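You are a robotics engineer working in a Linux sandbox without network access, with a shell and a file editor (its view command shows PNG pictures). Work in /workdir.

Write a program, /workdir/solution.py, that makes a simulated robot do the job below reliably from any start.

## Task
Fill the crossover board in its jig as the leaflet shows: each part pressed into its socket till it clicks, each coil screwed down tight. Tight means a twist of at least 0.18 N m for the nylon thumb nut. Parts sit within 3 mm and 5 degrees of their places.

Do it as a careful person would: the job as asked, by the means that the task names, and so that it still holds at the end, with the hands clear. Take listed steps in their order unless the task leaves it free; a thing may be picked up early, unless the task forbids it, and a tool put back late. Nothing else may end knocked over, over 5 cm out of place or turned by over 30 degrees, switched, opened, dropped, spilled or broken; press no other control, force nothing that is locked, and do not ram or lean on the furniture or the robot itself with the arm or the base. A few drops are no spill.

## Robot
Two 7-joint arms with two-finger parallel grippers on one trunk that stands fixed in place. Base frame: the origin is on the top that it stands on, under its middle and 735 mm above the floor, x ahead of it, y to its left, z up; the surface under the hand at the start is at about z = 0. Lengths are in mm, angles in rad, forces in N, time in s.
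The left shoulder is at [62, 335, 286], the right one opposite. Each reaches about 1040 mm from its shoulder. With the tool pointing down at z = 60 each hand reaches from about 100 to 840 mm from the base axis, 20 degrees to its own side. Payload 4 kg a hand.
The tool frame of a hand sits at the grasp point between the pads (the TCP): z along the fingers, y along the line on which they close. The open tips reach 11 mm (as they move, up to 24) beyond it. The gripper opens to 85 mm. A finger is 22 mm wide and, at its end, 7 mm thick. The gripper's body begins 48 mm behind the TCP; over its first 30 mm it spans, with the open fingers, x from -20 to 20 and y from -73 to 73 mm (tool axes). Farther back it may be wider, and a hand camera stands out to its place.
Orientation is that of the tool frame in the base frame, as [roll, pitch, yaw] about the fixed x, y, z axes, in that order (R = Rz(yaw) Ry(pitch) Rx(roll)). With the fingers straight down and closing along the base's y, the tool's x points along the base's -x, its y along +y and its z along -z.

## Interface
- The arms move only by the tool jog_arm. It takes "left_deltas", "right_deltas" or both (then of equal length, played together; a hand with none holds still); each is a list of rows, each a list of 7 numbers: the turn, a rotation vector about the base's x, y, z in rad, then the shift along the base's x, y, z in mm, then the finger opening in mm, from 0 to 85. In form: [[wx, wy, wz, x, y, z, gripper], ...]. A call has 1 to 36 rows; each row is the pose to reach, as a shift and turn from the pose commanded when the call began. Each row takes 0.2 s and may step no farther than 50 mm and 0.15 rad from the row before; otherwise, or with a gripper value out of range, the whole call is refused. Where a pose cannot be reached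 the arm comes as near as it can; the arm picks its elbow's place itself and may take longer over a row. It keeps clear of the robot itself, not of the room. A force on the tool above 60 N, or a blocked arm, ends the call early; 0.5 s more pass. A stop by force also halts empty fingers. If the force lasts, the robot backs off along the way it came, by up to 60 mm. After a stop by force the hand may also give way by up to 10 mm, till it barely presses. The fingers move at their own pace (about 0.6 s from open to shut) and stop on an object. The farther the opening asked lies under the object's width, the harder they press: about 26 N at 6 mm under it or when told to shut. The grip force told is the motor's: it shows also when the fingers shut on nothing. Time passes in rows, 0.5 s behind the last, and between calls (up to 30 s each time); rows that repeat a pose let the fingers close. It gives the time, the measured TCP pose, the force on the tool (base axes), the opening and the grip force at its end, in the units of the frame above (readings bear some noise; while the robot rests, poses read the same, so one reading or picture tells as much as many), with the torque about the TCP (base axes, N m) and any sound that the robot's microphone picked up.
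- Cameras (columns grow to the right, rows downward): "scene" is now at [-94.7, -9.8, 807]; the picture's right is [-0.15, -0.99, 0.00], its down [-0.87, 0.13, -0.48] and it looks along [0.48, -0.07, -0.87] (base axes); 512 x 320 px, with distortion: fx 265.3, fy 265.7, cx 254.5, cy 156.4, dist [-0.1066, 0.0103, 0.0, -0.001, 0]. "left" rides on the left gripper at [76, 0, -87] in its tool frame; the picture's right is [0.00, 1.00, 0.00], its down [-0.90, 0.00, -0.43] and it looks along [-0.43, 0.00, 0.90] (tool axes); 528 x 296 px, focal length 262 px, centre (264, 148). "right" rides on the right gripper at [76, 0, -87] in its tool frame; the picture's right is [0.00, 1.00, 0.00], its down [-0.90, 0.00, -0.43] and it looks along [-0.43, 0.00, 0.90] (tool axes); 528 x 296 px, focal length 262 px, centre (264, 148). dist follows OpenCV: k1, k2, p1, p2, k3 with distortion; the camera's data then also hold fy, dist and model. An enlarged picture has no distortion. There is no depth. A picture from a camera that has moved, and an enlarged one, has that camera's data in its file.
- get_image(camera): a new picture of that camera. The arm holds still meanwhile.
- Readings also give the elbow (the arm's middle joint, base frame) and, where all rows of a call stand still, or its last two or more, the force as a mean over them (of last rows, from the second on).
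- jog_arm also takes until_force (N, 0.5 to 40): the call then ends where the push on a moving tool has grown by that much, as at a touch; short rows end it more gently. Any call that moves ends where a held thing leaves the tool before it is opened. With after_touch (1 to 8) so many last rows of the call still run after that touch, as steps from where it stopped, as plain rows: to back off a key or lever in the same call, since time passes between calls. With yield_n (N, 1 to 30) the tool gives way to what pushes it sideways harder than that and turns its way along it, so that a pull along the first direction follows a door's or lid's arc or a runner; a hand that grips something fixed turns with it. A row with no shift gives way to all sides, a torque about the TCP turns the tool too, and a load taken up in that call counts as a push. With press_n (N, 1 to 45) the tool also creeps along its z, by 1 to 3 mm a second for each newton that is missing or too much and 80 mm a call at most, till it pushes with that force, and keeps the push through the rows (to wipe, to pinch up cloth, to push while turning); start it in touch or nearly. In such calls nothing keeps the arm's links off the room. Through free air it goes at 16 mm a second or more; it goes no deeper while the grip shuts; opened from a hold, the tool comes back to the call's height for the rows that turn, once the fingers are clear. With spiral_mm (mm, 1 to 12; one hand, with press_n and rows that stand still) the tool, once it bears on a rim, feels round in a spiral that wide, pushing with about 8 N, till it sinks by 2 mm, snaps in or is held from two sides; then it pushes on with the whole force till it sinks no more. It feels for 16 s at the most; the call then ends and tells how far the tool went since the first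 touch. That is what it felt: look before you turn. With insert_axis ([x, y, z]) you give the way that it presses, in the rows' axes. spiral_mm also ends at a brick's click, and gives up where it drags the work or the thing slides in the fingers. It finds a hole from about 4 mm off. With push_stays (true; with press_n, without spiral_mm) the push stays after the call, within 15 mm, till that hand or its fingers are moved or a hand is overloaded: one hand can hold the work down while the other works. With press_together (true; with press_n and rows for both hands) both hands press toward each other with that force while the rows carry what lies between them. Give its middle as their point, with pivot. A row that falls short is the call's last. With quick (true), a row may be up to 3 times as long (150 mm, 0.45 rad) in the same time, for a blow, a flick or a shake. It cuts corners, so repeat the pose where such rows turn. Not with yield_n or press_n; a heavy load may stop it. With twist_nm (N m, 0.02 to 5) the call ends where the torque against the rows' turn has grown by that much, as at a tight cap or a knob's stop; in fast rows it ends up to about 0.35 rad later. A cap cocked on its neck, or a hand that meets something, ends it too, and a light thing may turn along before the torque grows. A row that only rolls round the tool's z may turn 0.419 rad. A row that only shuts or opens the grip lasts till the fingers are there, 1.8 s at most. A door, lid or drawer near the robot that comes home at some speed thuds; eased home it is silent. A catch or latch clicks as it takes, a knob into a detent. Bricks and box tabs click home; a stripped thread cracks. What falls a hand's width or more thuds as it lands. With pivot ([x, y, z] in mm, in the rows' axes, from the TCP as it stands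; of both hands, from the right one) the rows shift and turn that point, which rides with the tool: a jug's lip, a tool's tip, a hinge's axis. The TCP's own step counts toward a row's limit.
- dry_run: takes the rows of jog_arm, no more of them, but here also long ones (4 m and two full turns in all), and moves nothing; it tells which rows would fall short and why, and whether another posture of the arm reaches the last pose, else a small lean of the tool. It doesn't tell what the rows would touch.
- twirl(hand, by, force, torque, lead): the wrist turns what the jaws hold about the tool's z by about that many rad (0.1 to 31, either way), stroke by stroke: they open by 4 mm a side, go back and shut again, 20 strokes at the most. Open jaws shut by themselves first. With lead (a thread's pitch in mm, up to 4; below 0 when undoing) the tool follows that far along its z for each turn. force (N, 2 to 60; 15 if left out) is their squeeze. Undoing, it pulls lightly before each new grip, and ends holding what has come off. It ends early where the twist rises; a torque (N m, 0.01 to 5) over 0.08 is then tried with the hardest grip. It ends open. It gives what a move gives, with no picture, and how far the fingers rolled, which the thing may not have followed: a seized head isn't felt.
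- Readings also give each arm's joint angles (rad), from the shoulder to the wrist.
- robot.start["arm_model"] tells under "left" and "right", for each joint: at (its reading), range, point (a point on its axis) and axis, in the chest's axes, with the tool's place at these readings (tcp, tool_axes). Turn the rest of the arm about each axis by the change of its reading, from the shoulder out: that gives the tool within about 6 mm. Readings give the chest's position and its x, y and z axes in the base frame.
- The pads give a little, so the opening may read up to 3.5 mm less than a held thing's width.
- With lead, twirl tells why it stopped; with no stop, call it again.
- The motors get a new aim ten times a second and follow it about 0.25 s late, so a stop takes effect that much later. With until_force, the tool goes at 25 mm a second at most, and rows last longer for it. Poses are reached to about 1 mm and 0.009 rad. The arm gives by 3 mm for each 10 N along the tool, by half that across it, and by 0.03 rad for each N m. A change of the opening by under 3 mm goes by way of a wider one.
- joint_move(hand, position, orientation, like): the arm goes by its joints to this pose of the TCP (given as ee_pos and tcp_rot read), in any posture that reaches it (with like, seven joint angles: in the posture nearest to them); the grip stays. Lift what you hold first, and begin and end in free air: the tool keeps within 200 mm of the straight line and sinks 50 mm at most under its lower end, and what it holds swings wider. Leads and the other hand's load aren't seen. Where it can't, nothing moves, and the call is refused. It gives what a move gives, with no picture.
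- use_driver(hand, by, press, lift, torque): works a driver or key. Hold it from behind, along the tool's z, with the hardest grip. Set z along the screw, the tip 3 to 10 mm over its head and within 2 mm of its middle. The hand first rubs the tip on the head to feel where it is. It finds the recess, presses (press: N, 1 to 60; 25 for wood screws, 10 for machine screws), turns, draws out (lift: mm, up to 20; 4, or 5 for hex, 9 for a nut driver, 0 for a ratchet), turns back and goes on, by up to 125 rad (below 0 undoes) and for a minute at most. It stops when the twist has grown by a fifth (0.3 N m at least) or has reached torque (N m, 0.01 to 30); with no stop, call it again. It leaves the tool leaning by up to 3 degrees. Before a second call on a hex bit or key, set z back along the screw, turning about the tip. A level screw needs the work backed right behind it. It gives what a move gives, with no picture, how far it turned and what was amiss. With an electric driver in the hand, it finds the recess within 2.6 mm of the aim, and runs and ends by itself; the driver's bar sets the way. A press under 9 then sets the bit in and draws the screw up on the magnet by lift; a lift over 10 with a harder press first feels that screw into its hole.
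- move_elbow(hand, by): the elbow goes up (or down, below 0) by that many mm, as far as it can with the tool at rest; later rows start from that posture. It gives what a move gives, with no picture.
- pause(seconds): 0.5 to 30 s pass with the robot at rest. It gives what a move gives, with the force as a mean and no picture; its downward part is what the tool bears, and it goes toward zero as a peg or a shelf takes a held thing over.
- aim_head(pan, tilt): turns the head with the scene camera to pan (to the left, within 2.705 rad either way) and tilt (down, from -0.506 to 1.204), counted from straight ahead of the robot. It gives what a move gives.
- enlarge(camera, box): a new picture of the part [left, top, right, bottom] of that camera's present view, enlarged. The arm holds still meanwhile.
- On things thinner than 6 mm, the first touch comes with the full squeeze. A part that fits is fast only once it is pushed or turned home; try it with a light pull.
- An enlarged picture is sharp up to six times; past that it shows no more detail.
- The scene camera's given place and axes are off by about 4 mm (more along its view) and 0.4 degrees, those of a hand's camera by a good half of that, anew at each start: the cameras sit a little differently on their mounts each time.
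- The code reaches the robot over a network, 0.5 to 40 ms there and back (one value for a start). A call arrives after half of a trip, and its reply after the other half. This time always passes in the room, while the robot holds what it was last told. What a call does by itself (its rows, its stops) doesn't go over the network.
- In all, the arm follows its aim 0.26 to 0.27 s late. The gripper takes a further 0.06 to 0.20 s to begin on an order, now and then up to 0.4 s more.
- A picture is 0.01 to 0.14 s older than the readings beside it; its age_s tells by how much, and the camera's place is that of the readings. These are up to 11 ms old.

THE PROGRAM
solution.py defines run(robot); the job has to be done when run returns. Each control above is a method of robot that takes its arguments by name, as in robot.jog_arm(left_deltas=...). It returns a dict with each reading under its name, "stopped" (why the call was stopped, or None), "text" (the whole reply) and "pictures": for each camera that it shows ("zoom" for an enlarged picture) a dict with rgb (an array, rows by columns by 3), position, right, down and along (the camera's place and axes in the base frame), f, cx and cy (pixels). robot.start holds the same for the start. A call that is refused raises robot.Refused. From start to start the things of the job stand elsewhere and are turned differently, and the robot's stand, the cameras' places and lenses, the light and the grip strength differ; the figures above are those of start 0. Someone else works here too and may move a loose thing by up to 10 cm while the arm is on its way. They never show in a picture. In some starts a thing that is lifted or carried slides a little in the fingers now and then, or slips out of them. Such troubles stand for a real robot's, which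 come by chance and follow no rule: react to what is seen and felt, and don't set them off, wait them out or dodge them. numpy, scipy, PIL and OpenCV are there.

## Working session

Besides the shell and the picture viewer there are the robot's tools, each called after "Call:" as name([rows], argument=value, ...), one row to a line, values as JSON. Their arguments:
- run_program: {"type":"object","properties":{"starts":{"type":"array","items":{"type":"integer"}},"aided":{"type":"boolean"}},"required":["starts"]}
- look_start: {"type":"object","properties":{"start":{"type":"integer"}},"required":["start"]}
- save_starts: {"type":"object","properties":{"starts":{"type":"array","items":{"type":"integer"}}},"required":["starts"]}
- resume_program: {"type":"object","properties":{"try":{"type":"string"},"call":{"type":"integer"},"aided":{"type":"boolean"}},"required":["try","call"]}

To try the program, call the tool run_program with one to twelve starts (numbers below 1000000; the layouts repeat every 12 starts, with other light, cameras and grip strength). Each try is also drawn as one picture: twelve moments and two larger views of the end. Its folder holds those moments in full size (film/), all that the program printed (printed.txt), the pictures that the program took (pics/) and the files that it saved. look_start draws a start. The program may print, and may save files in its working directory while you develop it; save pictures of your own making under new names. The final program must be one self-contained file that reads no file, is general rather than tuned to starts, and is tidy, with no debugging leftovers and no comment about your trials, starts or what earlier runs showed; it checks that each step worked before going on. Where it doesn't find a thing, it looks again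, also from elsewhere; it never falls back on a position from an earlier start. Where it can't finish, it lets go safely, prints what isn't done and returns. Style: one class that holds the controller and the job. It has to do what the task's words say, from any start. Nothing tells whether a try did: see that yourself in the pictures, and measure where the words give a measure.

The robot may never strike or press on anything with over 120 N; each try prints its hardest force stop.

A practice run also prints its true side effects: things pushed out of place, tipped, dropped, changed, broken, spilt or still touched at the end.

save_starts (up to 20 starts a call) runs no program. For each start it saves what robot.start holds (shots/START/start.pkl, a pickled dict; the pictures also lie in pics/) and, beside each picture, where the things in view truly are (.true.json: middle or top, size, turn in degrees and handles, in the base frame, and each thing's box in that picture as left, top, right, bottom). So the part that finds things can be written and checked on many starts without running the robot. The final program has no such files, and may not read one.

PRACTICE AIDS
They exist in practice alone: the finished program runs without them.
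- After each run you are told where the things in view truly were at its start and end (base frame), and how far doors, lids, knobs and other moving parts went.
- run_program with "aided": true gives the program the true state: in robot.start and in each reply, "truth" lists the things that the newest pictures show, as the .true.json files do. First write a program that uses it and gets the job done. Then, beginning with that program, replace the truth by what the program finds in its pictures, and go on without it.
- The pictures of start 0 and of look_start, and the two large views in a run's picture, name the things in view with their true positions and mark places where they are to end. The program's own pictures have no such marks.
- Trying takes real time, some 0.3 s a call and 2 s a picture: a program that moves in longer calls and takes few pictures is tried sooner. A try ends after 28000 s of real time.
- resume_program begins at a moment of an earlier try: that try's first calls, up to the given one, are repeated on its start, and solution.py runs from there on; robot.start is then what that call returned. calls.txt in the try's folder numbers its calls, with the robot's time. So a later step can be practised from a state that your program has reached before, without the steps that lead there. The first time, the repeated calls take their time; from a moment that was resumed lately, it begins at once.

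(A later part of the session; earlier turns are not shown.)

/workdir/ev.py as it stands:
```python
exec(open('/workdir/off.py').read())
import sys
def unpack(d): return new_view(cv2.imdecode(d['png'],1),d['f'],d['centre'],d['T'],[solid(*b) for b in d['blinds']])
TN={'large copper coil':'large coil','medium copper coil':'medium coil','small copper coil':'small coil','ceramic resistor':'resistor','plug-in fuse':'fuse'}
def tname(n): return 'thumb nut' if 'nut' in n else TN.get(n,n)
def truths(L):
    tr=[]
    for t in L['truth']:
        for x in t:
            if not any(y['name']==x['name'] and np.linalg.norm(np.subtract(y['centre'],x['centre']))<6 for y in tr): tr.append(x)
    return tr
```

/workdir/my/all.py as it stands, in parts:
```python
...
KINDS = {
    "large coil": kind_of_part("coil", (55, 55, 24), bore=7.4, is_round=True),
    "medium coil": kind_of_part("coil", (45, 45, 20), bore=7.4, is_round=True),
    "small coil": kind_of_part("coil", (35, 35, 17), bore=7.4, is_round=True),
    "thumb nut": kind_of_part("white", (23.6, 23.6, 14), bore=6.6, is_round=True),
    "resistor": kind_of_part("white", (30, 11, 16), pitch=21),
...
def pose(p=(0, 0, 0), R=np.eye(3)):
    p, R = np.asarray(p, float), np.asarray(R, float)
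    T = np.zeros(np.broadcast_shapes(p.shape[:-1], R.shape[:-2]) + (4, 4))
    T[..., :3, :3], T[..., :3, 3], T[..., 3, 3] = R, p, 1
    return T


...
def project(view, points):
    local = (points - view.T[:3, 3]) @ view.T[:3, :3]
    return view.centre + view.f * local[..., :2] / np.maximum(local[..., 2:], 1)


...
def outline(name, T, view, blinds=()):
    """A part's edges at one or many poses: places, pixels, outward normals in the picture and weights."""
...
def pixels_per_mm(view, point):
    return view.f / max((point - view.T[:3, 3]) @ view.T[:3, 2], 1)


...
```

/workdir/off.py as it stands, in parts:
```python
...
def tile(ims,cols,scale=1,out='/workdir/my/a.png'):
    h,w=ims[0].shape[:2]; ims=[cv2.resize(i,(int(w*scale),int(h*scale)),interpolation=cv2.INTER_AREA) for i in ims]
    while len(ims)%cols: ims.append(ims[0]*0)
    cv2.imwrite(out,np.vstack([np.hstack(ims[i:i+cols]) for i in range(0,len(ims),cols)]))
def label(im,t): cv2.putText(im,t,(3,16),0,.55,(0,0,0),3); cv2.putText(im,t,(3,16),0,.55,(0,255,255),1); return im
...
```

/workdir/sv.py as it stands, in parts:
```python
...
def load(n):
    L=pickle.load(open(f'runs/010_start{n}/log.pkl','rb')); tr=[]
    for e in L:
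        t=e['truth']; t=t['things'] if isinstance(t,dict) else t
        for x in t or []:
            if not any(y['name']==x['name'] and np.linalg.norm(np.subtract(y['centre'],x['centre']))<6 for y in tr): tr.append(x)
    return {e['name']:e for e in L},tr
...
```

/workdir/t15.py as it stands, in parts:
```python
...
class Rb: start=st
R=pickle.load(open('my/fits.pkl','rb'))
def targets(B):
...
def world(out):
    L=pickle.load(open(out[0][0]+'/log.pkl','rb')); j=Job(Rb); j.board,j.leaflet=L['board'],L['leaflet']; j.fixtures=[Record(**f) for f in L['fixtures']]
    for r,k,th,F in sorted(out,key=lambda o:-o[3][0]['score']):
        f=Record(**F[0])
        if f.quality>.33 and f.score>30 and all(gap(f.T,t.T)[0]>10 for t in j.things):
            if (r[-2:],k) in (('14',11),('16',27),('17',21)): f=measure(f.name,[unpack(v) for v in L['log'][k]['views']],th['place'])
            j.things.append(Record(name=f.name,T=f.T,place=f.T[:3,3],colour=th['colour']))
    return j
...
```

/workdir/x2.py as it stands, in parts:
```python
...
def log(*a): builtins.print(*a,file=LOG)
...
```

Call:
run_program(starts=[0,1,3,6,8,11], aided=true)

```text
start 0: the program ran to its end; ended at 713 s after 325 calls; force stops 0; side effects: none; picture: runs/014_start0/film.png
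truly, at the start (base frame, mm): large copper coil middle [388.0, 143.0, 12.0], turned 136.0 degrees; medium copper coil middle [460.0, 303.0, 10.0], turned 170.0 degrees; small copper coil middle [428.0, 71.0, 9.0], turned 0.0 degrees; blue capacitor middle [144.0, -213.0, 10.0], turned -98.0 degrees; ceramic resistor middle [225.0, 277.0, 6.0], turned 73.0 degrees; yellow capacitor middle [202.0, -271.0, 9.0], turned 84.0 degrees; ceramic resistor middle [155.0, -81.0, 6.0], turned -53.0 degrees; ceramic resistor middle [151.0, -323.0, 6.0], turned 168.0 degrees; yellow capacitor middle [189.0, 143.0, 9.0], turned 177.0 degrees; blue capacitor middle [291.0, -328.0, 15.0], turned -87.0 degrees; green terminal block middle [424.0, -450.0, 7.0], turned 1.0 degrees; red capacitor middle [387.0, 299.0, 6.0], turned -113.0 degrees; plug-in fuse middle [190.0, -187.0, 5.0], turned 54.0 degrees; grey terminal block middle [468.0, -132.0, 7.0], turned -78.0 degrees; red capacitor middle [456.0, 193.0, 6.0], turned 89.0 degrees; grey terminal block middle [221.0, -105.0, 7.0], turned 95.0 degrees
truly, at the end (base frame, mm): large copper coil middle [372.0, -82.0, 26.0], turned 115.0 degrees; medium copper coil middle [460.0, 303.0, 10.0], turned 170.0 degrees; small copper coil middle [372.0, -255.0, 22.0], turned -23.0 degrees; blue capacitor middle [144.0, -213.0, 10.0], turned -98.0 degrees; ceramic resistor middle [225.0, 277.0, 6.0], turned 73.0 degrees; yellow capacitor middle [202.0, -271.0, 9.0], turned 84.0 degrees; ceramic resistor middle [155.0, -81.0, 6.0], turned -53.0 degrees; ceramic resistor middle [151.0, -323.0, 6.0], turned 168.0 degrees; yellow capacitor middle [189.0, 143.0, 9.0], turned 177.0 degrees; blue capacitor middle [291.0, -329.0, 15.0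], turned -90.0 degrees; green terminal block middle [424.0, -450.0, 7.0], turned 1.0 degrees; red capacitor middle [387.0, 299.0, 6.0], turned -113.0 degrees; plug-in fuse middle [190.0, -187.0, 5.0], turned 54.0 degrees; grey terminal block middle [468.0, -132.0, 7.0], turned -78.0 degrees; red capacitor middle [456.0, 193.0, 6.0], turned 89.0 degrees; grey terminal block middle [221.0, -105.0, 7.0], turned 95.0 degrees
Trouble at 264 s: the thumb nut doesn't get tight.
Trouble at 356 s: the thumb nut doesn't get tight.
Trouble at 431 s: the left hand finds no free way.
Trouble at 431 s: the left hand finds no free way.
Trouble at 477 s: the small coil sticks on its stud.
Not done: the thumb nut at [57. 88.] on the board.
sim 713.3 real 882 cpu 107 MB 303

start 1: the program ran to its end; ended at 487 s after 288 calls; force stops 0; side effects: none; picture: runs/014_start1/film.png
truly, at the start (base frame, mm): large copper coil middle [436.0, 75.0, 12.0], turned 71.0 degrees; medium copper coil middle [375.0, 171.0, 10.0], turned 57.0 degrees; small copper coil middle [357.0, 271.0, 9.0], turned 52.0 degrees; blue capacitor middle [582.0, 54.0, 10.0], turned -11.0 degrees; ceramic resistor middle [190.0, -138.0, 6.0], turned -19.0 degrees; yellow capacitor middle [431.0, -575.0, 9.0], turned -1.0 degrees; ceramic resistor middle [233.0, 1.0, 6.0], turned -106.0 degrees; ceramic resistor middle [458.0, -224.0, 6.0], turned -145.0 degrees; yellow capacitor middle [131.0, -6.0, 9.0], turned -129.0 degrees; blue capacitor middle [291.0, -334.0, 10.0], turned 68.0 degrees; red capacitor middle [137.0, -180.0, 6.0], turned 172.0 degrees; plug-in fuse middle [328.0, -347.0, 5.0], turned -161.0 degrees; grey terminal block middle [33.0, -454.0, 7.0], turned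 0.0 degrees; red capacitor middle [154.0, 60.0, 6.0], turned 19.0 degrees; grey terminal block middle [462.0, 165.0, 7.0], turned -146.0 degrees; nylon thumb nut middle [463.0, -138.0, 7.0], turned -149.0 degrees
truly, at the end (base frame, mm): large copper coil middle [436.0, 75.0, 12.0], turned 71.0 degrees; medium copper coil middle [375.0, 171.0, 10.0], turned 57.0 degrees; small copper coil middle [357.0, 271.0, 9.0], turned 52.0 degrees; blue capacitor middle [582.0, 54.0, 10.0], turned -11.0 degrees; ceramic resistor middle [190.0, -138.0, 6.0], turned -19.0 degrees; yellow capacitor middle [431.0, -575.0, 9.0], turned -1.0 degrees; ceramic resistor middle [233.0, 1.0, 6.0], turned -106.0 degrees; ceramic resistor middle [458.0, -224.0, 6.0], turned -145.0 degrees; yellow capacitor middle [131.0, -6.0, 9.0], turned -129.0 degrees; blue capacitor middle [291.0, -334.0, 10.0], turned 68.0 degrees; green terminal block middle [305.0, -641.0, 7.0], turned -19.0 degrees; red capacitor middle [137.0, -180.0, 6.0], turned 172.0 degrees; plug-in fuse middle [267.0, -148.0, 26.0], turned -90.0 degrees; grey terminal block middle [267.0, -192.0, 26.0], turned 90.0 degrees; red capacitor middle [154.0, 60.0, 6.0], turned 19.0 degrees; grey terminal block middle [462.0, 165.0, 7.0], turned -146.0 degrees
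Trouble at 95 s: there is no room to grip the blue capacitor.
Trouble at 95 s: there is no room to grip the blue capacitor.
Trouble at 95 s: there is no room to grip the blue capacitor.
Trouble at 362 s: the grey terminal block has slid too far for a handover.
Not done: the blue capacitor at [  0. 114.] on the board.
sim 487.2 real 529 cpu 100 MB 304

start 3: the program ran to its end; ended at 1064 s after 436 calls; force stops 0; side effects: xo nut0 on the floor; picture: runs/014_start3/film.png
truly, at the start (base frame, mm): large copper coil middle [91.0, -60.0, 12.0], turned 2.0 degrees; medium copper coil middle [-20.0, 125.0, 10.0], turned -125.0 degrees; small copper coil middle [360.0, 108.0, 9.0], turned -26.0 degrees; blue capacitor middle [440.0, 144.0, 10.0], turned -145.0 degrees; ceramic resistor middle [124.0, -160.0, 6.0], turned -70.0 degrees; yellow capacitor middle [147.0, -283.0, 9.0], turned -176.0 degrees; ceramic resistor middle [331.0, 339.0, 6.0], turned 116.0 degrees; ceramic resistor middle [310.0, -609.0, 6.0], turned 69.0 degrees; yellow capacitor middle [261.0, 127.0, 9.0], turned 115.0 degrees; blue capacitor middle [350.0, -352.0, 10.0], turned 166.0 degrees; green terminal block middle [368.0, -487.0, 7.0], turned -80.0 degrees; red capacitor middle [389.0, -103.0, 6.0], turned 149.0 degrees; plug-in fuse middle [446.0, -542.0, 5.0], turned -149.0 degrees; grey terminal block middle [104.0, -194.0, 7.0], turned -118.0 degrees; red capacitor middle [385.0, 169.0, 6.0], turned 178.0 degrees; grey terminal block middle [324.0, 243.0, 7.0], turned 111.0 degrees
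truly, at the end (base frame, mm): large copper coil middle [321.0, -82.0, 26.0], turned 33.0 degrees; medium copper coil middle [-20.0, 125.0, 10.0], turned -125.0 degrees; small copper coil middle [321.0, -255.0, 22.0], turned -73.0 degrees; blue capacitor middle [440.0, 144.0, 10.0], turned -145.0 degrees; ceramic resistor middle [124.0, -160.0, 6.0], turned -70.0 degrees; yellow capacitor middle [147.0, -283.0, 9.0], turned -176.0 degrees; ceramic resistor middle [331.0, 339.0, 6.0], turned 116.0 degrees; ceramic resistor middle [310.0, -609.0, 6.0], turned 69.0 degrees; yellow capacitor middle [261.0, 127.0, 9.0], turned 115.0 degrees; blue capacitor middle [350.0, -352.0, 10.0], turned 166.0 degrees; green terminal block middle [368.0, -487.0, 7.0], turned -80.0 degrees; red capacitor middle [389.0, -103.0, 6.0], turned 149.0 degrees; plug-in fuse middle [446.0, -542.0, 5.0], turned -149.0 degrees; grey terminal block middle [104.0, -194.0, 7.0], turned -118.0 degrees; red capacitor middle [385.0, 169.0, 6.0], turned 178.0 degrees; grey terminal block middle [324.0, 243.0, 7.0], turned 111.0 degrees
Trouble at 248 s: the thumb nut doesn't get tight.
Trouble at 370 s: the thumb nut doesn't get tight.
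Trouble at 773 s: the thumb nut doesn't get tight.
Trouble at 942 s: the right hand finds no free way.
Trouble at 943 s: the right hand finds no free way.
Trouble at 1052 s: the thumb nut doesn't get tight.
Not done: the thumb nut at [57. 88.] on the board.
Not done: the thumb nut at [ 57. -85.] on the board.
sim 1064.0 real 1186 cpu 154 MB 355

start 6: the program ran to its end; ended at 469 s after 297 calls; force stops 0; side effects: none; picture: runs/014_start6/film.png
truly, at the start (base frame, mm): large copper coil middle [430.0, 61.0, 12.0], turned -155.0 degrees; medium copper coil middle [448.0, 223.0, 10.0], turned 140.0 degrees; small copper coil middle [161.0, -137.0, 9.0], turned -36.0 degrees; blue capacitor middle [351.0, 287.0, 10.0], turned 11.0 degrees; ceramic resistor middle [75.0, 125.0, 6.0], turned -46.0 degrees; yellow capacitor middle [462.0, -430.0, 9.0], turned 127.0 degrees; ceramic resistor middle [392.0, 145.0, 6.0], turned 174.0 degrees; ceramic resistor middle [441.0, -257.0, 6.0], turned 73.0 degrees; yellow capacitor middle [148.0, 236.0, 9.0], turned -110.0 degrees; blue capacitor middle [365.0, -392.0, 10.0], turned -75.0 degrees; green terminal block middle [164.0, -221.0, 7.0], turned -114.0 degrees; red capacitor middle [277.0, 7.0, 6.0], turned 178.0 degrees; plug-in fuse middle [373.0, -489.0, 5.0], turned -103.0 degrees; red capacitor middle [431.0, 133.0, 6.0], turned -107.0 degrees; grey terminal block middle [388.0, 217.0, 7.0], turned -49.0 degrees; nylon thumb nut middle [445.0, -301.0, 7.0], turned -169.0 degrees
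truly, at the end (base frame, mm): large copper coil middle [430.0, 61.0, 12.0], turned -155.0 degrees; medium copper coil middle [448.0, 223.0, 10.0], turned 140.0 degrees; small copper coil middle [161.0, -137.0, 9.0], turned -36.0 degrees; blue capacitor middle [351.0, 287.0, 10.0], turned 11.0 degrees; ceramic resistor middle [75.0, 125.0, 6.0], turned -46.0 degrees; yellow capacitor middle [462.0, -430.0, 9.0], turned 127.0 degrees; ceramic resistor middle [315.0, -94.0, 26.0], turned 90.0 degrees; ceramic resistor middle [441.0, -257.0, 6.0], turned 73.0 degrees; yellow capacitor middle [315.0, -132.0, 32.0], turned 90.0 degrees; blue capacitor middle [365.0, -392.0, 10.0], turned -75.0 degrees; green terminal block middle [266.0, -60.0, 26.0], turned 90.0 degrees; red capacitor middle [277.0, 7.0, 6.0], turned 178.0 degrees; plug-in fuse middle [373.0, -489.0, 5.0], turned -103.0 degrees; grey terminal block middle [290.0, -598.0, 7.0], turned 27.0 degrees; red capacitor middle [267.0, -104.0, 28.0], turned -90.0 degrees; grey terminal block middle [388.0, 217.0, 7.0], turned -49.0 degrees
Trouble at 276 s: the right hand finds no free way.
sim 469.0 real 541 cpu 64 MB 322

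start 8: the program ran to its end; ended at 597 s after 392 calls; force stops 1, the hardest at 65 N; side effects: none; picture: runs/014_start8/film.png
truly, at the start (base frame, mm): large copper coil middle [434.0, 188.0, 12.0], turned -111.0 degrees; medium copper coil middle [94.0, -42.0, 10.0], turned -81.0 degrees; small copper coil middle [453.0, -36.0, 9.0], turned -158.0 degrees; blue capacitor middle [86.0, 80.0, 10.0], turned 71.0 degrees; ceramic resistor middle [264.0, 283.0, 6.0], turned 11.0 degrees; yellow capacitor middle [437.0, -272.0, 9.0], turned 18.0 degrees; ceramic resistor middle [138.0, 6.0, 6.0], turned -39.0 degrees; yellow capacitor middle [161.0, 228.0, 9.0], turned 17.0 degrees; blue capacitor middle [451.0, -415.0, 10.0], turned 84.0 degrees; green terminal block middle [400.0, -550.0, 7.0], turned 170.0 degrees; red capacitor middle [356.0, 209.0, 6.0], turned 169.0 degrees; grey terminal block middle [431.0, -542.0, 7.0], turned 47.0 degrees; red capacitor middle [434.0, 39.0, 6.0], turned -14.0 degrees; grey terminal block middle [193.0, -85.0, 7.0], turned -147.0 degrees; nylon thumb nut middle [165.0, -321.0, 7.0], turned 178.0 degrees; nylon thumb nut middle [477.0, -575.0, 7.0], turned -71.0 degrees
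truly, at the end (base frame, mm): large copper coil middle [434.0, 188.0, 12.0], turned -111.0 degrees; medium copper coil middle [94.0, -42.0, 10.0], turned -81.0 degrees; small copper coil middle [453.0, -36.0, 9.0], turned -158.0 degrees; blue capacitor middle [86.0, 80.0, 10.0], turned 71.0 degrees; ceramic resistor middle [264.0, 283.0, 6.0], turned 11.0 degrees; yellow capacitor middle [315.0, -132.0, 32.0], turned 90.0 degrees; ceramic resistor middle [315.0, -94.0, 26.0], turned 90.0 degrees; ceramic resistor middle [175.0, -404.0, 6.0], turned 177.0 degrees; yellow capacitor middle [161.0, 228.0, 9.0], turned 17.0 degrees; blue capacitor middle [451.0, -415.0, 10.0], turned 84.0 degrees; green terminal block middle [266.0, -60.0, 26.0], turned 90.0 degrees; red capacitor middle [267.0, -105.0, 28.0], turned -90.0 degrees; plug-in fuse middle [115.0, -575.0, 5.0], turned -139.0 degrees; grey terminal block middle [431.0, -542.0, 7.0], turned 47.0 degrees; red capacitor middle [434.0, 39.0, 6.0], turned -14.0 degrees; grey terminal block middle [193.0, -85.0, 7.0], turned -147.0 degrees
Trouble at 328 s: the left hand was stopped: stopped in row 12 (left hand): the force on the tool passed its limit at 65 N (the readings are from after the stop) (hand on the other arm); the commanded pose is now the measured one.
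sim 597.2 real 669 cpu 77 MB 308

start 11: the program ran to its end; ended at 397 s after 259 calls; force stops 0; side effects: none; picture: runs/014_start11/film.png
truly, at the start (base frame, mm): large copper coil middle [256.0, 285.0, 12.0], turned 77.0 degrees; medium copper coil middle [417.0, 261.0, 10.0], turned 94.0 degrees; small copper coil middle [453.0, 28.0, 9.0], turned 144.0 degrees; blue capacitor middle [191.0, -230.0, 10.0], turned -90.0 degrees; ceramic resistor middle [439.0, -193.0, 6.0], turned 174.0 degrees; yellow capacitor middle [451.0, -331.0, 9.0], turned 54.0 degrees; ceramic resistor middle [191.0, 44.0, 6.0], turned -141.0 degrees; ceramic resistor middle [195.0, -385.0, 6.0], turned 82.0 degrees; yellow capacitor middle [404.0, -37.0, 9.0], turned 159.0 degrees; blue capacitor middle [181.0, -274.0, 10.0], turned 147.0 degrees; green terminal block middle [407.0, -722.0, 7.0], turned -129.0 degrees; red capacitor middle [190.0, -65.0, 6.0], turned -102.0 degrees; grey terminal block middle [149.0, -368.0, 7.0], turned 168.0 degrees; red capacitor middle [175.0, -148.0, 6.0], turned 114.0 degrees; grey terminal block middle [108.0, 188.0, 7.0], turned 3.0 degrees; nylon thumb nut middle [454.0, -491.0, 7.0], turned -176.0 degrees
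truly, at the end (base frame, mm): large copper coil middle [256.0, 285.0, 12.0], turned 77.0 degrees; medium copper coil middle [417.0, 261.0, 10.0], turned 94.0 degrees; small copper coil middle [453.0, 28.0, 9.0], turned 144.0 degrees; blue capacitor middle [315.0, -106.0, 35.0], turned -90.0 degrees; ceramic resistor middle [439.0, -193.0, 6.0], turned 174.0 degrees; yellow capacitor middle [451.0, -331.0, 9.0], turned 54.0 degrees; ceramic resistor middle [191.0, 44.0, 6.0], turned -141.0 degrees; ceramic resistor middle [195.0, -385.0, 6.0], turned 82.0 degrees; yellow capacitor middle [404.0, -37.0, 9.0], turned 159.0 degrees; blue capacitor middle [181.0, -274.0, 10.0], turned 147.0 degrees; green terminal block middle [407.0, -722.0, 7.0], turned -129.0 degrees; red capacitor middle [190.0, -65.0, 6.0], turned -102.0 degrees; plug-in fuse middle [267.0, -198.0, 26.0], turned -90.0 degrees; grey terminal block middle [149.0, -368.0, 7.0], turned 168.0 degrees; red capacitor middle [175.0, -148.0, 6.0], turned 114.0 degrees; grey terminal block middle [267.0, -242.0, 26.0], turned 90.0 degrees
sim 397.3 real 476 cpu 49 MB 322
```

```bash
cd /workdir; cut -c1-330 runs/014_start0/log.txt | head -120
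```

```text
  66 scan [ 179. -576.   10.] [('grey', [154.0, -378.0])]
  69 scan [ 294. -665.   10.] []
69 #62 real113 INSTALL large coil [372. -82.  26.]
  78 examine coil [389. 148.  20.] [0] ['large coil q0.55 s65 c0.78 w118 [388.2 143.4  12. ] up[ 0. -0.  1.]']
  78 #70 pick large coil right [388. 143.  12.] c0.2 tilt0 play5 X grip[-0.   -0.    9.22] z[ 0.  0. -1.]
    in right d[-1.26  0.37  0.03] r[-0.2   0.   -0.09]
    closed right 55.0 55.8 22.6 [-0.9, 0.7, 0.0]
    held large coil q0.51 s29 c0.63 w57 1 vs prior (tool) [ 0.65  0.07 -0.67] [-0.05 -0.8   1.93] ERR[0.23 0.19 1.19]
    118 #90 jog_arm right {'until_force': 4} F[-0.6, 0.2, -2.9] p[371.0, -83.2, 35.2] op55.8 ["stopped in row 25 (right hand): the force on the tool changed by as much as was asked; the commanded pose now lies on the row's line, as far along as the tool got"]
    height d[0.05 0.19 0.89] r[ 0.07 -0.02  0.08] [-0.6, 0.2, -2.9]
    height d[0.05 0.19 0.89] r[ 0.07 -0.02  0.08] [-0.6, 0.2, -2.9]
    height d[0.05 0.19 0.89] r[ 0.07 -0.02  0.08] [-0.6, 0.2, -2.9]
    height d[0.05 0.19 0.89] r[ 0.07 -0.02  0.08] [-0.6, 0.2, -2.9]
    stands_out 0.7002087556587782 ERR[ 0.24  0.03 -0.19]
124 #96 real191 INSTALL thumb nut [372. -82.  45.]
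  140 examine white [224. 273.  10.] [0] ['resistor q0.74 s74 c0.84 w100 [224.4 274.4   5.5] up[-0.  1. -0.]']
  148 examine white [153. -79.  10.] [0] ['resistor q0.66 s71 c0.65 w107 [153.3 -78.9   5.5] up[0. 1. 0.]']
  168 examine white [ 155. -323.   10.] [0] ['resistor q0.61 s65 c0.55 w106 [ 154.  -323.8    5.5] up[0. 1. 0.]']
  177 examine white [ 409. -621.   10.] [0] ['thumb nut q0.59 s81 c0.53 w136 [ 404.2 -621.3    7. ] up[ 0. -0.  1.]']
  177 #125 pick thumb nut right [ 404. -621.    7.] c0.1 tilt0 play5 Y grip[ 0.   -0.   18.26] z[-0.  0. -1.]
    in right d[-0.49  0.18  0.95] r[ 0.02  0.17 -0.39]
    closed right 23.6 23.6 25.3 [-0.1, 1.2, 1.1]
    held thumb nut q0.39 s22 c0.09 w57 1 vs prior (tool) [-7.3   0.03  7.7 ] [ 0.52 -9.66  3.52] 
    212 #143 jog_arm right {'until_force': 4} F[-0.6, -0.3, 0.4] p[369.5, -80.0, 71.5] op23.6 ["stopped in row 13 (right hand): the force on the tool changed by as much as was asked; the commanded pose now lies on the row's line, as far along as the tool got"]
    height d[-0.09 -1.09 -0.02] r[-0.26  0.05 -0.13] [-0.6, -0.3, 0.4]
    height d[-0.09 -1.09 -0.02] r[-0.26  0.05 -0.13] [-0.6, -0.3, 0.4]
    height d[-0.09 -1.09 -0.02] r[-0.26  0.05 -0.13] [-0.6, -0.3, 0.4]
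    236 #144 twirl right {'hand': 'right', 'by': 12, 'lead': 1.0, 'torque': 0.3} F[1.0, -0.5, 0.3] p[369.8, -81.4, 68.3] op14.3 ['fingers rolled: 5.411', 'strokes: 2', 'stopped: the grip shut on nothing']
    258 #145 twirl right {'hand': 'right', 'by': 12, 'lead': 1.0, 'torque': 0.3} F[0.3, -0.9, 0.4] p[373.9, -82.3, 69.7] op0.2 ['fingers rolled: 3.665', 'strokes: 2', 'stopped: the grip shut on nothing']
    260 #146 twirl right {'hand': 'right', 'by': 12, 'lead': 1.0, 'torque': 0.3} F[-0.9, 0.5, 0.0] p[373.9, -82.3, 69.7] op0.2 ['fingers rolled: 0.0', 'strokes: 0', 'stopped: the jaws are shut, and hold nothing']
    262 #147 twirl right {'hand': 'right', 'by': 12, 'lead': 1.0, 'torque': 0.3} F[-0.4, -0.8, 0.4] p[373.9, -82.3, 69.7] op0.2 ['fingers rolled: 0.0', 'strokes: 0', 'stopped: the jaws are shut, and hold nothing']
    264 #148 twirl right {'hand': 'right', 'by': 12, 'lead': 1.0, 'torque': 0.3} F[0.5, 0.6, 0.5] p[373.9, -82.3, 69.7] op0.2 ['fingers rolled: 0.0', 'strokes: 0', 'stopped: the jaws are shut, and hold nothing']
    ['install', 'mount_nut', 'tighten']
>> Trouble at 264 s: the thumb nut doesn't get tight.
267 #149 real350 INSTALL thumb nut [372. -82.  45.]
  271 examine white [ 451. -391.   10.] [0] ['thumb nut q0.60 s82 c0.65 w136 [ 444.4 -390.3    7. ] up[ 0. -0.  1.]']
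  279 examine green [ 422. -445.   10.] [0] ['green terminal block q0.64 s81 c0.99 w128 [ 423.8 -447.2    7. ] up[-0.  1.  0.]']
  279 #161 pick thumb nut right [ 444. -390.    7.] c0.3 tilt0 play5 Y grip[ 0.   -0.   18.26] z[-0.  0. -1.]
    in right d[-1.11 -0.65 -0.05] r[-0.32 -0.11  0.11]
    closed right 23.6 23.6 25.7 [0.3, 0.0, -0.3]
    held thumb nut q0.39 s22 c0.10 w57 1 vs prior (tool) [-6.99  0.04  7.51] [ 0.1  -8.94  1.38] 
    312 #178 jog_arm right {'until_force': 4} F[-0.3, -0.5, 0.3] p[371.4, -80.6, 71.2] op23.6 ["stopped in row 13 (right hand): the force on the tool changed by as much as was asked; the commanded pose now lies on the row's line, as far along as the tool got"]
    height d[-0.69 -0.85 -0.19] r[-0.18 -0.39 -0.07] [-0.3, -0.5, 0.3]
    height d[-0.69 -0.85 -0.19] r[-0.18 -0.39 -0.07] [-0.3, -0.5, 0.3]
    height d[-0.69 -0.85 -0.19] r[-0.18 -0.39 -0.07] [-0.3, -0.5, 0.3]
    336 #179 twirl right {'hand': 'right', 'by': 12, 'lead': 1.0, 'torque': 0.3} F[0.4, -0.7, -1.0] p[371.4, -84.7, 67.6] op5.4 ['fingers rolled: 5.411', 'strokes: 2', 'stopped: the grip shut on nothing']
    350 #180 twirl right {'hand': 'right', 'by': 12, 'lead': 1.0, 'torque': 0.3} F[0.4, -0.6, 1.3] p[371.8, -84.5, 69.7] op0.0 ['fingers rolled: 0.192', 'strokes: 1', 'stopped: the grip shut on nothing']
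    352 #181 twirl right {'hand': 'right', 'by': 12, 'lead': 1.0, 'torque': 0.3} F[-0.2, -0.4, 0.6] p[371.8, -84.5, 69.7] op0.0 ['fingers rolled: 0.0', 'strokes: 0', 'stopped: the jaws are shut, and hold nothing']
    354 #182 twirl right {'hand': 'right', 'by': 12, 'lead': 1.0, 'torque': 0.3} F[0.3, 0.2, -0.2] p[371.8, -84.5, 69.7] op0.0 ['fingers rolled: 0.0', 'strokes: 0', 'stopped: the jaws are shut, and hold nothing']
    356 #183 twirl right {'hand': 'right', 'by': 12, 'lead': 1.0, 'torque': 0.3} F[-0.4, -0.5, -1.0] p[371.8, -84.5, 69.7] op0.0 ['fingers rolled: 0.0', 'strokes: 0', 'stopped: the jaws are shut, and hold nothing']
    ['install', 'mount_nut', 'tighten']
>> Trouble at 356 s: the thumb nut doesn't get tight.
359 #184 real450 INSTALL thumb nut [372. -82.  45.]
  364 examine grey [221. -99.  10.] [0] ['grey terminal block q0.52 s63 c0.60 w121 [ 223.5 -104.4    7. ] up[ 0.  1. -0.]']
  372 examine grey [ 471. -129.   10.] [0] ['grey terminal block q0.56 s69 c0.66 w123 [ 470.  -132.1    7. ] up[-0.  1. -0.]']
  387 examine grey [ 154. -378.   10.] [0] ['thumb nut q0.57 s78 c0.58 w137 [ 145.8 -373.5    7. ] up[-0.  0.  1.]']
  398 examine grey [ 194. -412.   10.] [0] []
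  398 #209 pick thumb nut left [ 146. -374.    7.] c1.0 tilt24 play5 Y grip[ 0.99  0.   20.67] z[-0.41  0.   -0.91]
    in left d[0.98 0.07 0.62] r[-0.01  0.16 -0.07]
    closed left 23.6 23.4 25.2 [0.1, -0.2, 0.3]
  431 set_aside left thumb nut
    ['install', 'fetch', 'make_room', 'set_aside', 'set_aside', 'travel']
>> Trouble at 431 s: the left hand finds no free way.
431 #221 real529 INSTALL small coil [ 372. -255.   22.]
    ['install', 'fetch', 'find', 'examine', 'park', 'travel']
>> Trouble at 431 s: the left hand finds no free way.
  434 set_aside left thumb nut
    445 #225 jog_arm left {'until_force': 4} F[-0.3, 0.9, 1.1] p[95.2, 114.6, 27.5] op23.4 ["stopped in row 16 (left hand): the force on the tool changed by as much as was asked; the commanded pose now lies on the row's line, as far along as the tool got"]
    at [ 95.34 115.17   7.  ]
447 #227 real546 INSTALL small coil [ 372. -255.   22.]
  452 examine coil [422.  76.  20.] [0] ['small coil q0.52 s62 c0.81 w120 [427.7  70.4   8.5] up[ 0. -0.  1.]']
  452 #233 pick small coil left [428.  70.   9.] c0.1 tilt0 play5 Y grip[ 0.   -0.   15.83] z[-0.  0. -1.]
    in left d[-0.67 -0.95  1.04] r[0.15 0.4  0.05]
    closed left 35.0 35.8 21.5 [-0.2, 0.6, 0.8]
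    held small coil q0.50 s29 c0.95 w59 1 vs prior (tool) [ 1.47  0.01 -1.85] [-0.02 -1.24 -0.99] ERR[ 0.27 -0.56  1.84]
    476 #249 jog_arm left {'until_force': 4} F[-0.3, 0.8, 0.5] p[372.0, -254.0, 60.0] op35.8 ["stopped in row 10 (left hand): the force on the tool changed by as much as was asked; the commanded pose now lies on the row's line, as far along as the tool got"]
    height d[ 1.48 -0.47 24.94] r[-0.01  0.04  0.51] [-0.3, 0.8, 0.5]
    height d[ 1.48 -0.47 24.94] r[-0.01  0.04  0.51] [-0.3, 0.8, 0.5]
    height d[ 1.48 -0.47 24.94] r[-0.01  0.04  0.51] [-0.3, 0.8, 0.5]
    477 #250 jog_arm left {'press_n': 10, 'insert_axis': [0, 0, -1]} F[-0.5, -0.7, -1.3] p[371.9, -254.1, 51.9] op35.8 []
    height d[ 1.44 -0.62 16.84] r[-0.01  0.04  0.4 ] [-0.5, -0.7, -1.3]
    ['install', 'mount_coil']
>> Trouble at 477 s: the small coil sticks on its stud.
  480 set_aside left small coil
    486 #254 jog_arm left {'until_force': 4} F[-0.3, -0.3, 0.2] p[408.0, 55.8, 26.0] op35.3 ["stopped in row 15 (left hand): the force on the tool changed by as much as was asked; the commanded pose now lies on the row's line, as far along as the tool got"]
    at [410.31  55.03  10.38]
488 #256 real592 INSTALL small coil [ 372. -255.   22.]
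  491 examine coil [410.  55.  10.] [0] ['small coil q0.61 s73 c0.98 w120 [409.3  55.3   8.5] up[ 0. -0.  1.]']
  491 #262 pick small coil left [409.  55.   9.] c0.1 tilt0 play5 X grip[ 0.   -0.   15.83] z[-0.  0. -1.]
    in left d[-1.18  0.33  1.04] r[ 0.1   0.06 -0.16]
    closed left 35.0 35.7 23.5 [-0.6, -0.9, -1.0]
    held small coil q0.52 s30 c0.96 w57 1 vs prior (tool) [ 1.41 -0.01 -1.98] [-0.07 -0.43 -1.11] ERR[ 0.78 -1.8   1.87]
    517 #279 jog_arm left {'until_force': 4} F[0.2, -0.4, 1.0] p[371.9, -252.6, 37.2] op35.7 ["stopped in row 21 (left hand): the force on the tool changed by as much as was asked; the commanded pose now lies on the row's line, as far along as the tool got"]
    height d[0.96 0.43 2.05] r[ 0.08 -0.23  0.06] [0.2, -0.4, 1.0]
    height d[0.96 0.43 2.05] r[ 0.08 -0.23  0.06] [0.2, -0.4, 1.0]
    height d[0.96 0.43 2.05] r[ 0.08 -0.23  0.06] [0.2, -0.4, 1.0]
    518 #280 jog_arm left {'press_n': 10, 'insert_axis': [0, 0, -1]} F[-0.9, 1.5, 8.1] p[372.1, -253.6, 37.0] op35.7 []
    height d[ 1.44 -0.51  1.86] r[-0.05 -0.34  0.  ] [-0.9, 1.5, 8.1]
    stands_out 0.9538036975743438 ERR[-0.84 -0.96  0.25]
521 #283 real627 INSTALL thumb nut [ 372. -255.   38.]
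  528 examine white [ 95. 115.   7.] [0] ['thumb nut q0.64 s87 c0.80 w136 [ 95.9 116.1   7. ] up[-0.  0.  1.]']
  528 #290 pick thumb nut right [ 96. 116.   7.] c0.4 tilt0 play5 X grip[-0.    0.   18.26] z[-0. -0. -1.]
    in right d[-0.09  0.31 -0.75] r[0.2  0.23 0.09]
    closed right 23.6 23.7 25.5 [0.8, -0.1, -0.3]
    held thumb nut q0.25 s14 c0.00 w55 1 vs prior (tool) [-2.1   0.04  1.78] [ 0.15 -3.75 17.4 ] 
    578 #313 jog_arm right {'until_force': 4} F[-0.6, 0.1, 1.5] p[371.6, -254.5, 64.3] op23.7 ["stopped in row 11 (right hand): the force on the tool changed by as much as was asked; the commanded pose now lies on the row's line, as far along as the tool got"]
    height d[0.31 0.28 5.09] r[ 0.14 -0.23 -0.26] [-0.6, 0.1, 1.5]
    height d[0.31 0.28 5.09] r[ 0.14 -0.23 -0.26] [-0.6, 0.1, 1.5]
    height d[0.31 0.28 5.09] r[ 0.14 -0.23 -0.26] [-0.6, 0.1, 1.5]
    665 #319 twirl right {'hand': 'right', 'by': 12, 'lead': 1.0, 'torque': 0.3} F[-0.3, 0.6, 0.2] p[372.3, -255.2, 57.8] op35.4 ['fingers rolled: 12.008', 'strokes: 5']
    708 #320 twirl right {'hand': 'right', 'by': 12, 'lead': 1.0, 'torque': 0.3} F[0.6, 0.8, 0.3] p[372.1, -255.1, 56.5] op35.4 ['fingers rolled: 8.814', 'strokes: 5', 'stopped: the twist at the wrist rose to the torque asked for']
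    stands_out -0.7638449644945666 
>> Not done: the thumb nut at [57. 88.] on the board.
{'dry_run': [65, 70, 0], 'jog_arm': [162, 367, 515], 'aim_head': [2, 2, 2], 'enlarge': [78, 78, 0], 'move_elbow': [6, 9, 9], 'twirl': [12, 235, 187]}
>> sim 713.3 real 882 cpu 107 MB 303
```

```bash
cd /workdir; cat > sh.py <<'E'
# python sh.py cols size files... : draw dumps (green = fit, blue = prior)
exec(open('/workdir/ev.py').read())
cols,size=int(sys.argv[1]),int(sys.argv[2]); ims=[]
def big2(name,Ts,v,size,mm):
    T=Ts[0]; c=project(v,T[:3,3]); s=size/(2*mm*pixels_per_mm(v,T[:3,3])); M=np.array([[s,0,size/2-s*c[0]],[0,s,size/2-s*c[1]]])
    w=Record(**vars(v)); w.rgb=cv2.warpAffine(v.rgb,M,(size,size),flags=cv2.INTER_CUBIC); w.f=v.f*s; w.centre=v.centre*s+M[:,2]
    im=w.rgb[:,:,::-1].copy()
    for T,col in list(zip(Ts,((0,255,0),(255,80,0))))[::-1]:
        if name:
            o=outline(name,T,w,w.blinds)
            for p,k in zip(o.pixels,o.weight):
                if k>0: cv2.circle(im,(int(round(p[0]*8)),int(round(p[1]*8))),9,col,-1,cv2.LINE_AA,3)
    return im
if __name__=='__main__':
  for f in sys.argv[3:]:
    d=pickle.load(open(f,'rb'))
    if 'fits' in d: d['name'],d['T']=(d['fits'][0]['name'],d['fits'][0]['T']) if d['fits'] else (None,pose(d['spot']['place']))
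    for v in d['views']:
        ims.append(label(big2(d['name'],[d[k] for k in('T','prior') if k in d],unpack(v),size,KINDS[d['name']].half.max()*1.25+10 if d['name'] else 35),f.split('start')[-1][:-4]))
  tile(ims,cols)
E
python sh.py 3 440 $(ls runs/014_start0/*held.pkl)
```

```text
(no output)
```

View /workdir/my/a.png

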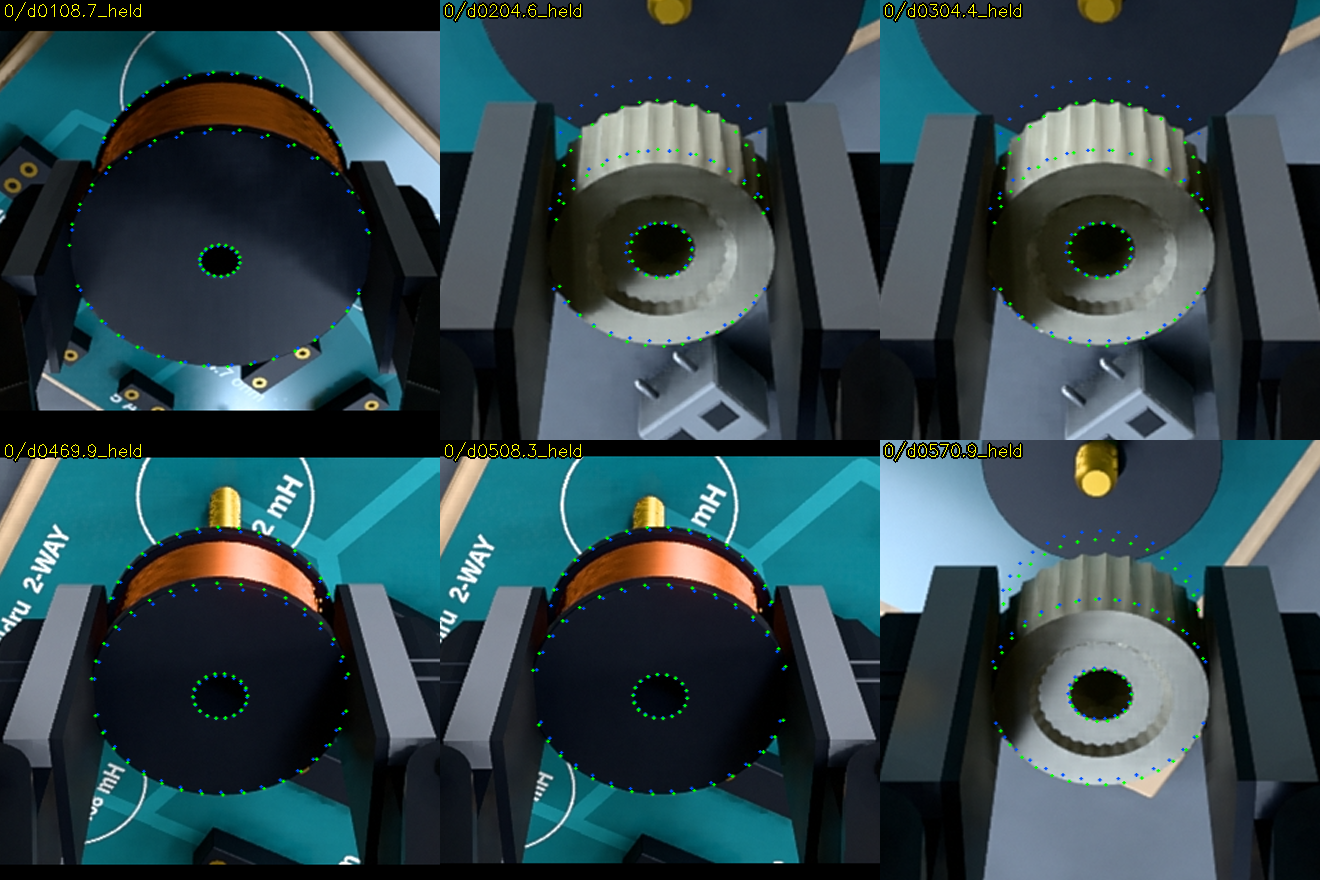

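```bash
cd /workdir; cat > t18.py <<'E'
exec(open('/workdir/sh.py').read().replace("cols,size=int(sys.argv[1]),int(sys.argv[2]);","").replace(" ims=[]","ims=[]").split("if __name__")[0])
R=pickle.load(open('my/fits.pkl','rb'))
for out,tr in R[:4]:
    if not out: continue
    L=pickle.load(open(out[0][0]+'/log.pkl','rb'))
    for r,k,th,F in out:
        if F[0]['name']=='thumb nut' and F[0]['score']>55 and len(ims)<9:
            v=unpack(L['log'][k]['views'][1]); ims.append(big2('thumb nut',[F[0]['T']],v,400,17))
for f in sorted(glob.glob('runs/014_start[03]/*seat.pkl')):
    d=pickle.load(open(f,'rb'))
    if d['name']=='thumb nut': ims.append(big2('thumb nut',[d['T']],unpack(d['views'][0]),400,17))
for f in sorted(glob.glob('runs/014_start3/*held.pkl')):
    d=pickle.load(open(f,'rb'))
    if d['name']=='thumb nut' and len(ims)<12: ims.append(big2('thumb nut',[d['prior']],unpack(d['views'][0]),400,17))
tile(ims,4)
E
python t18.py
```

```text
(no output)
```

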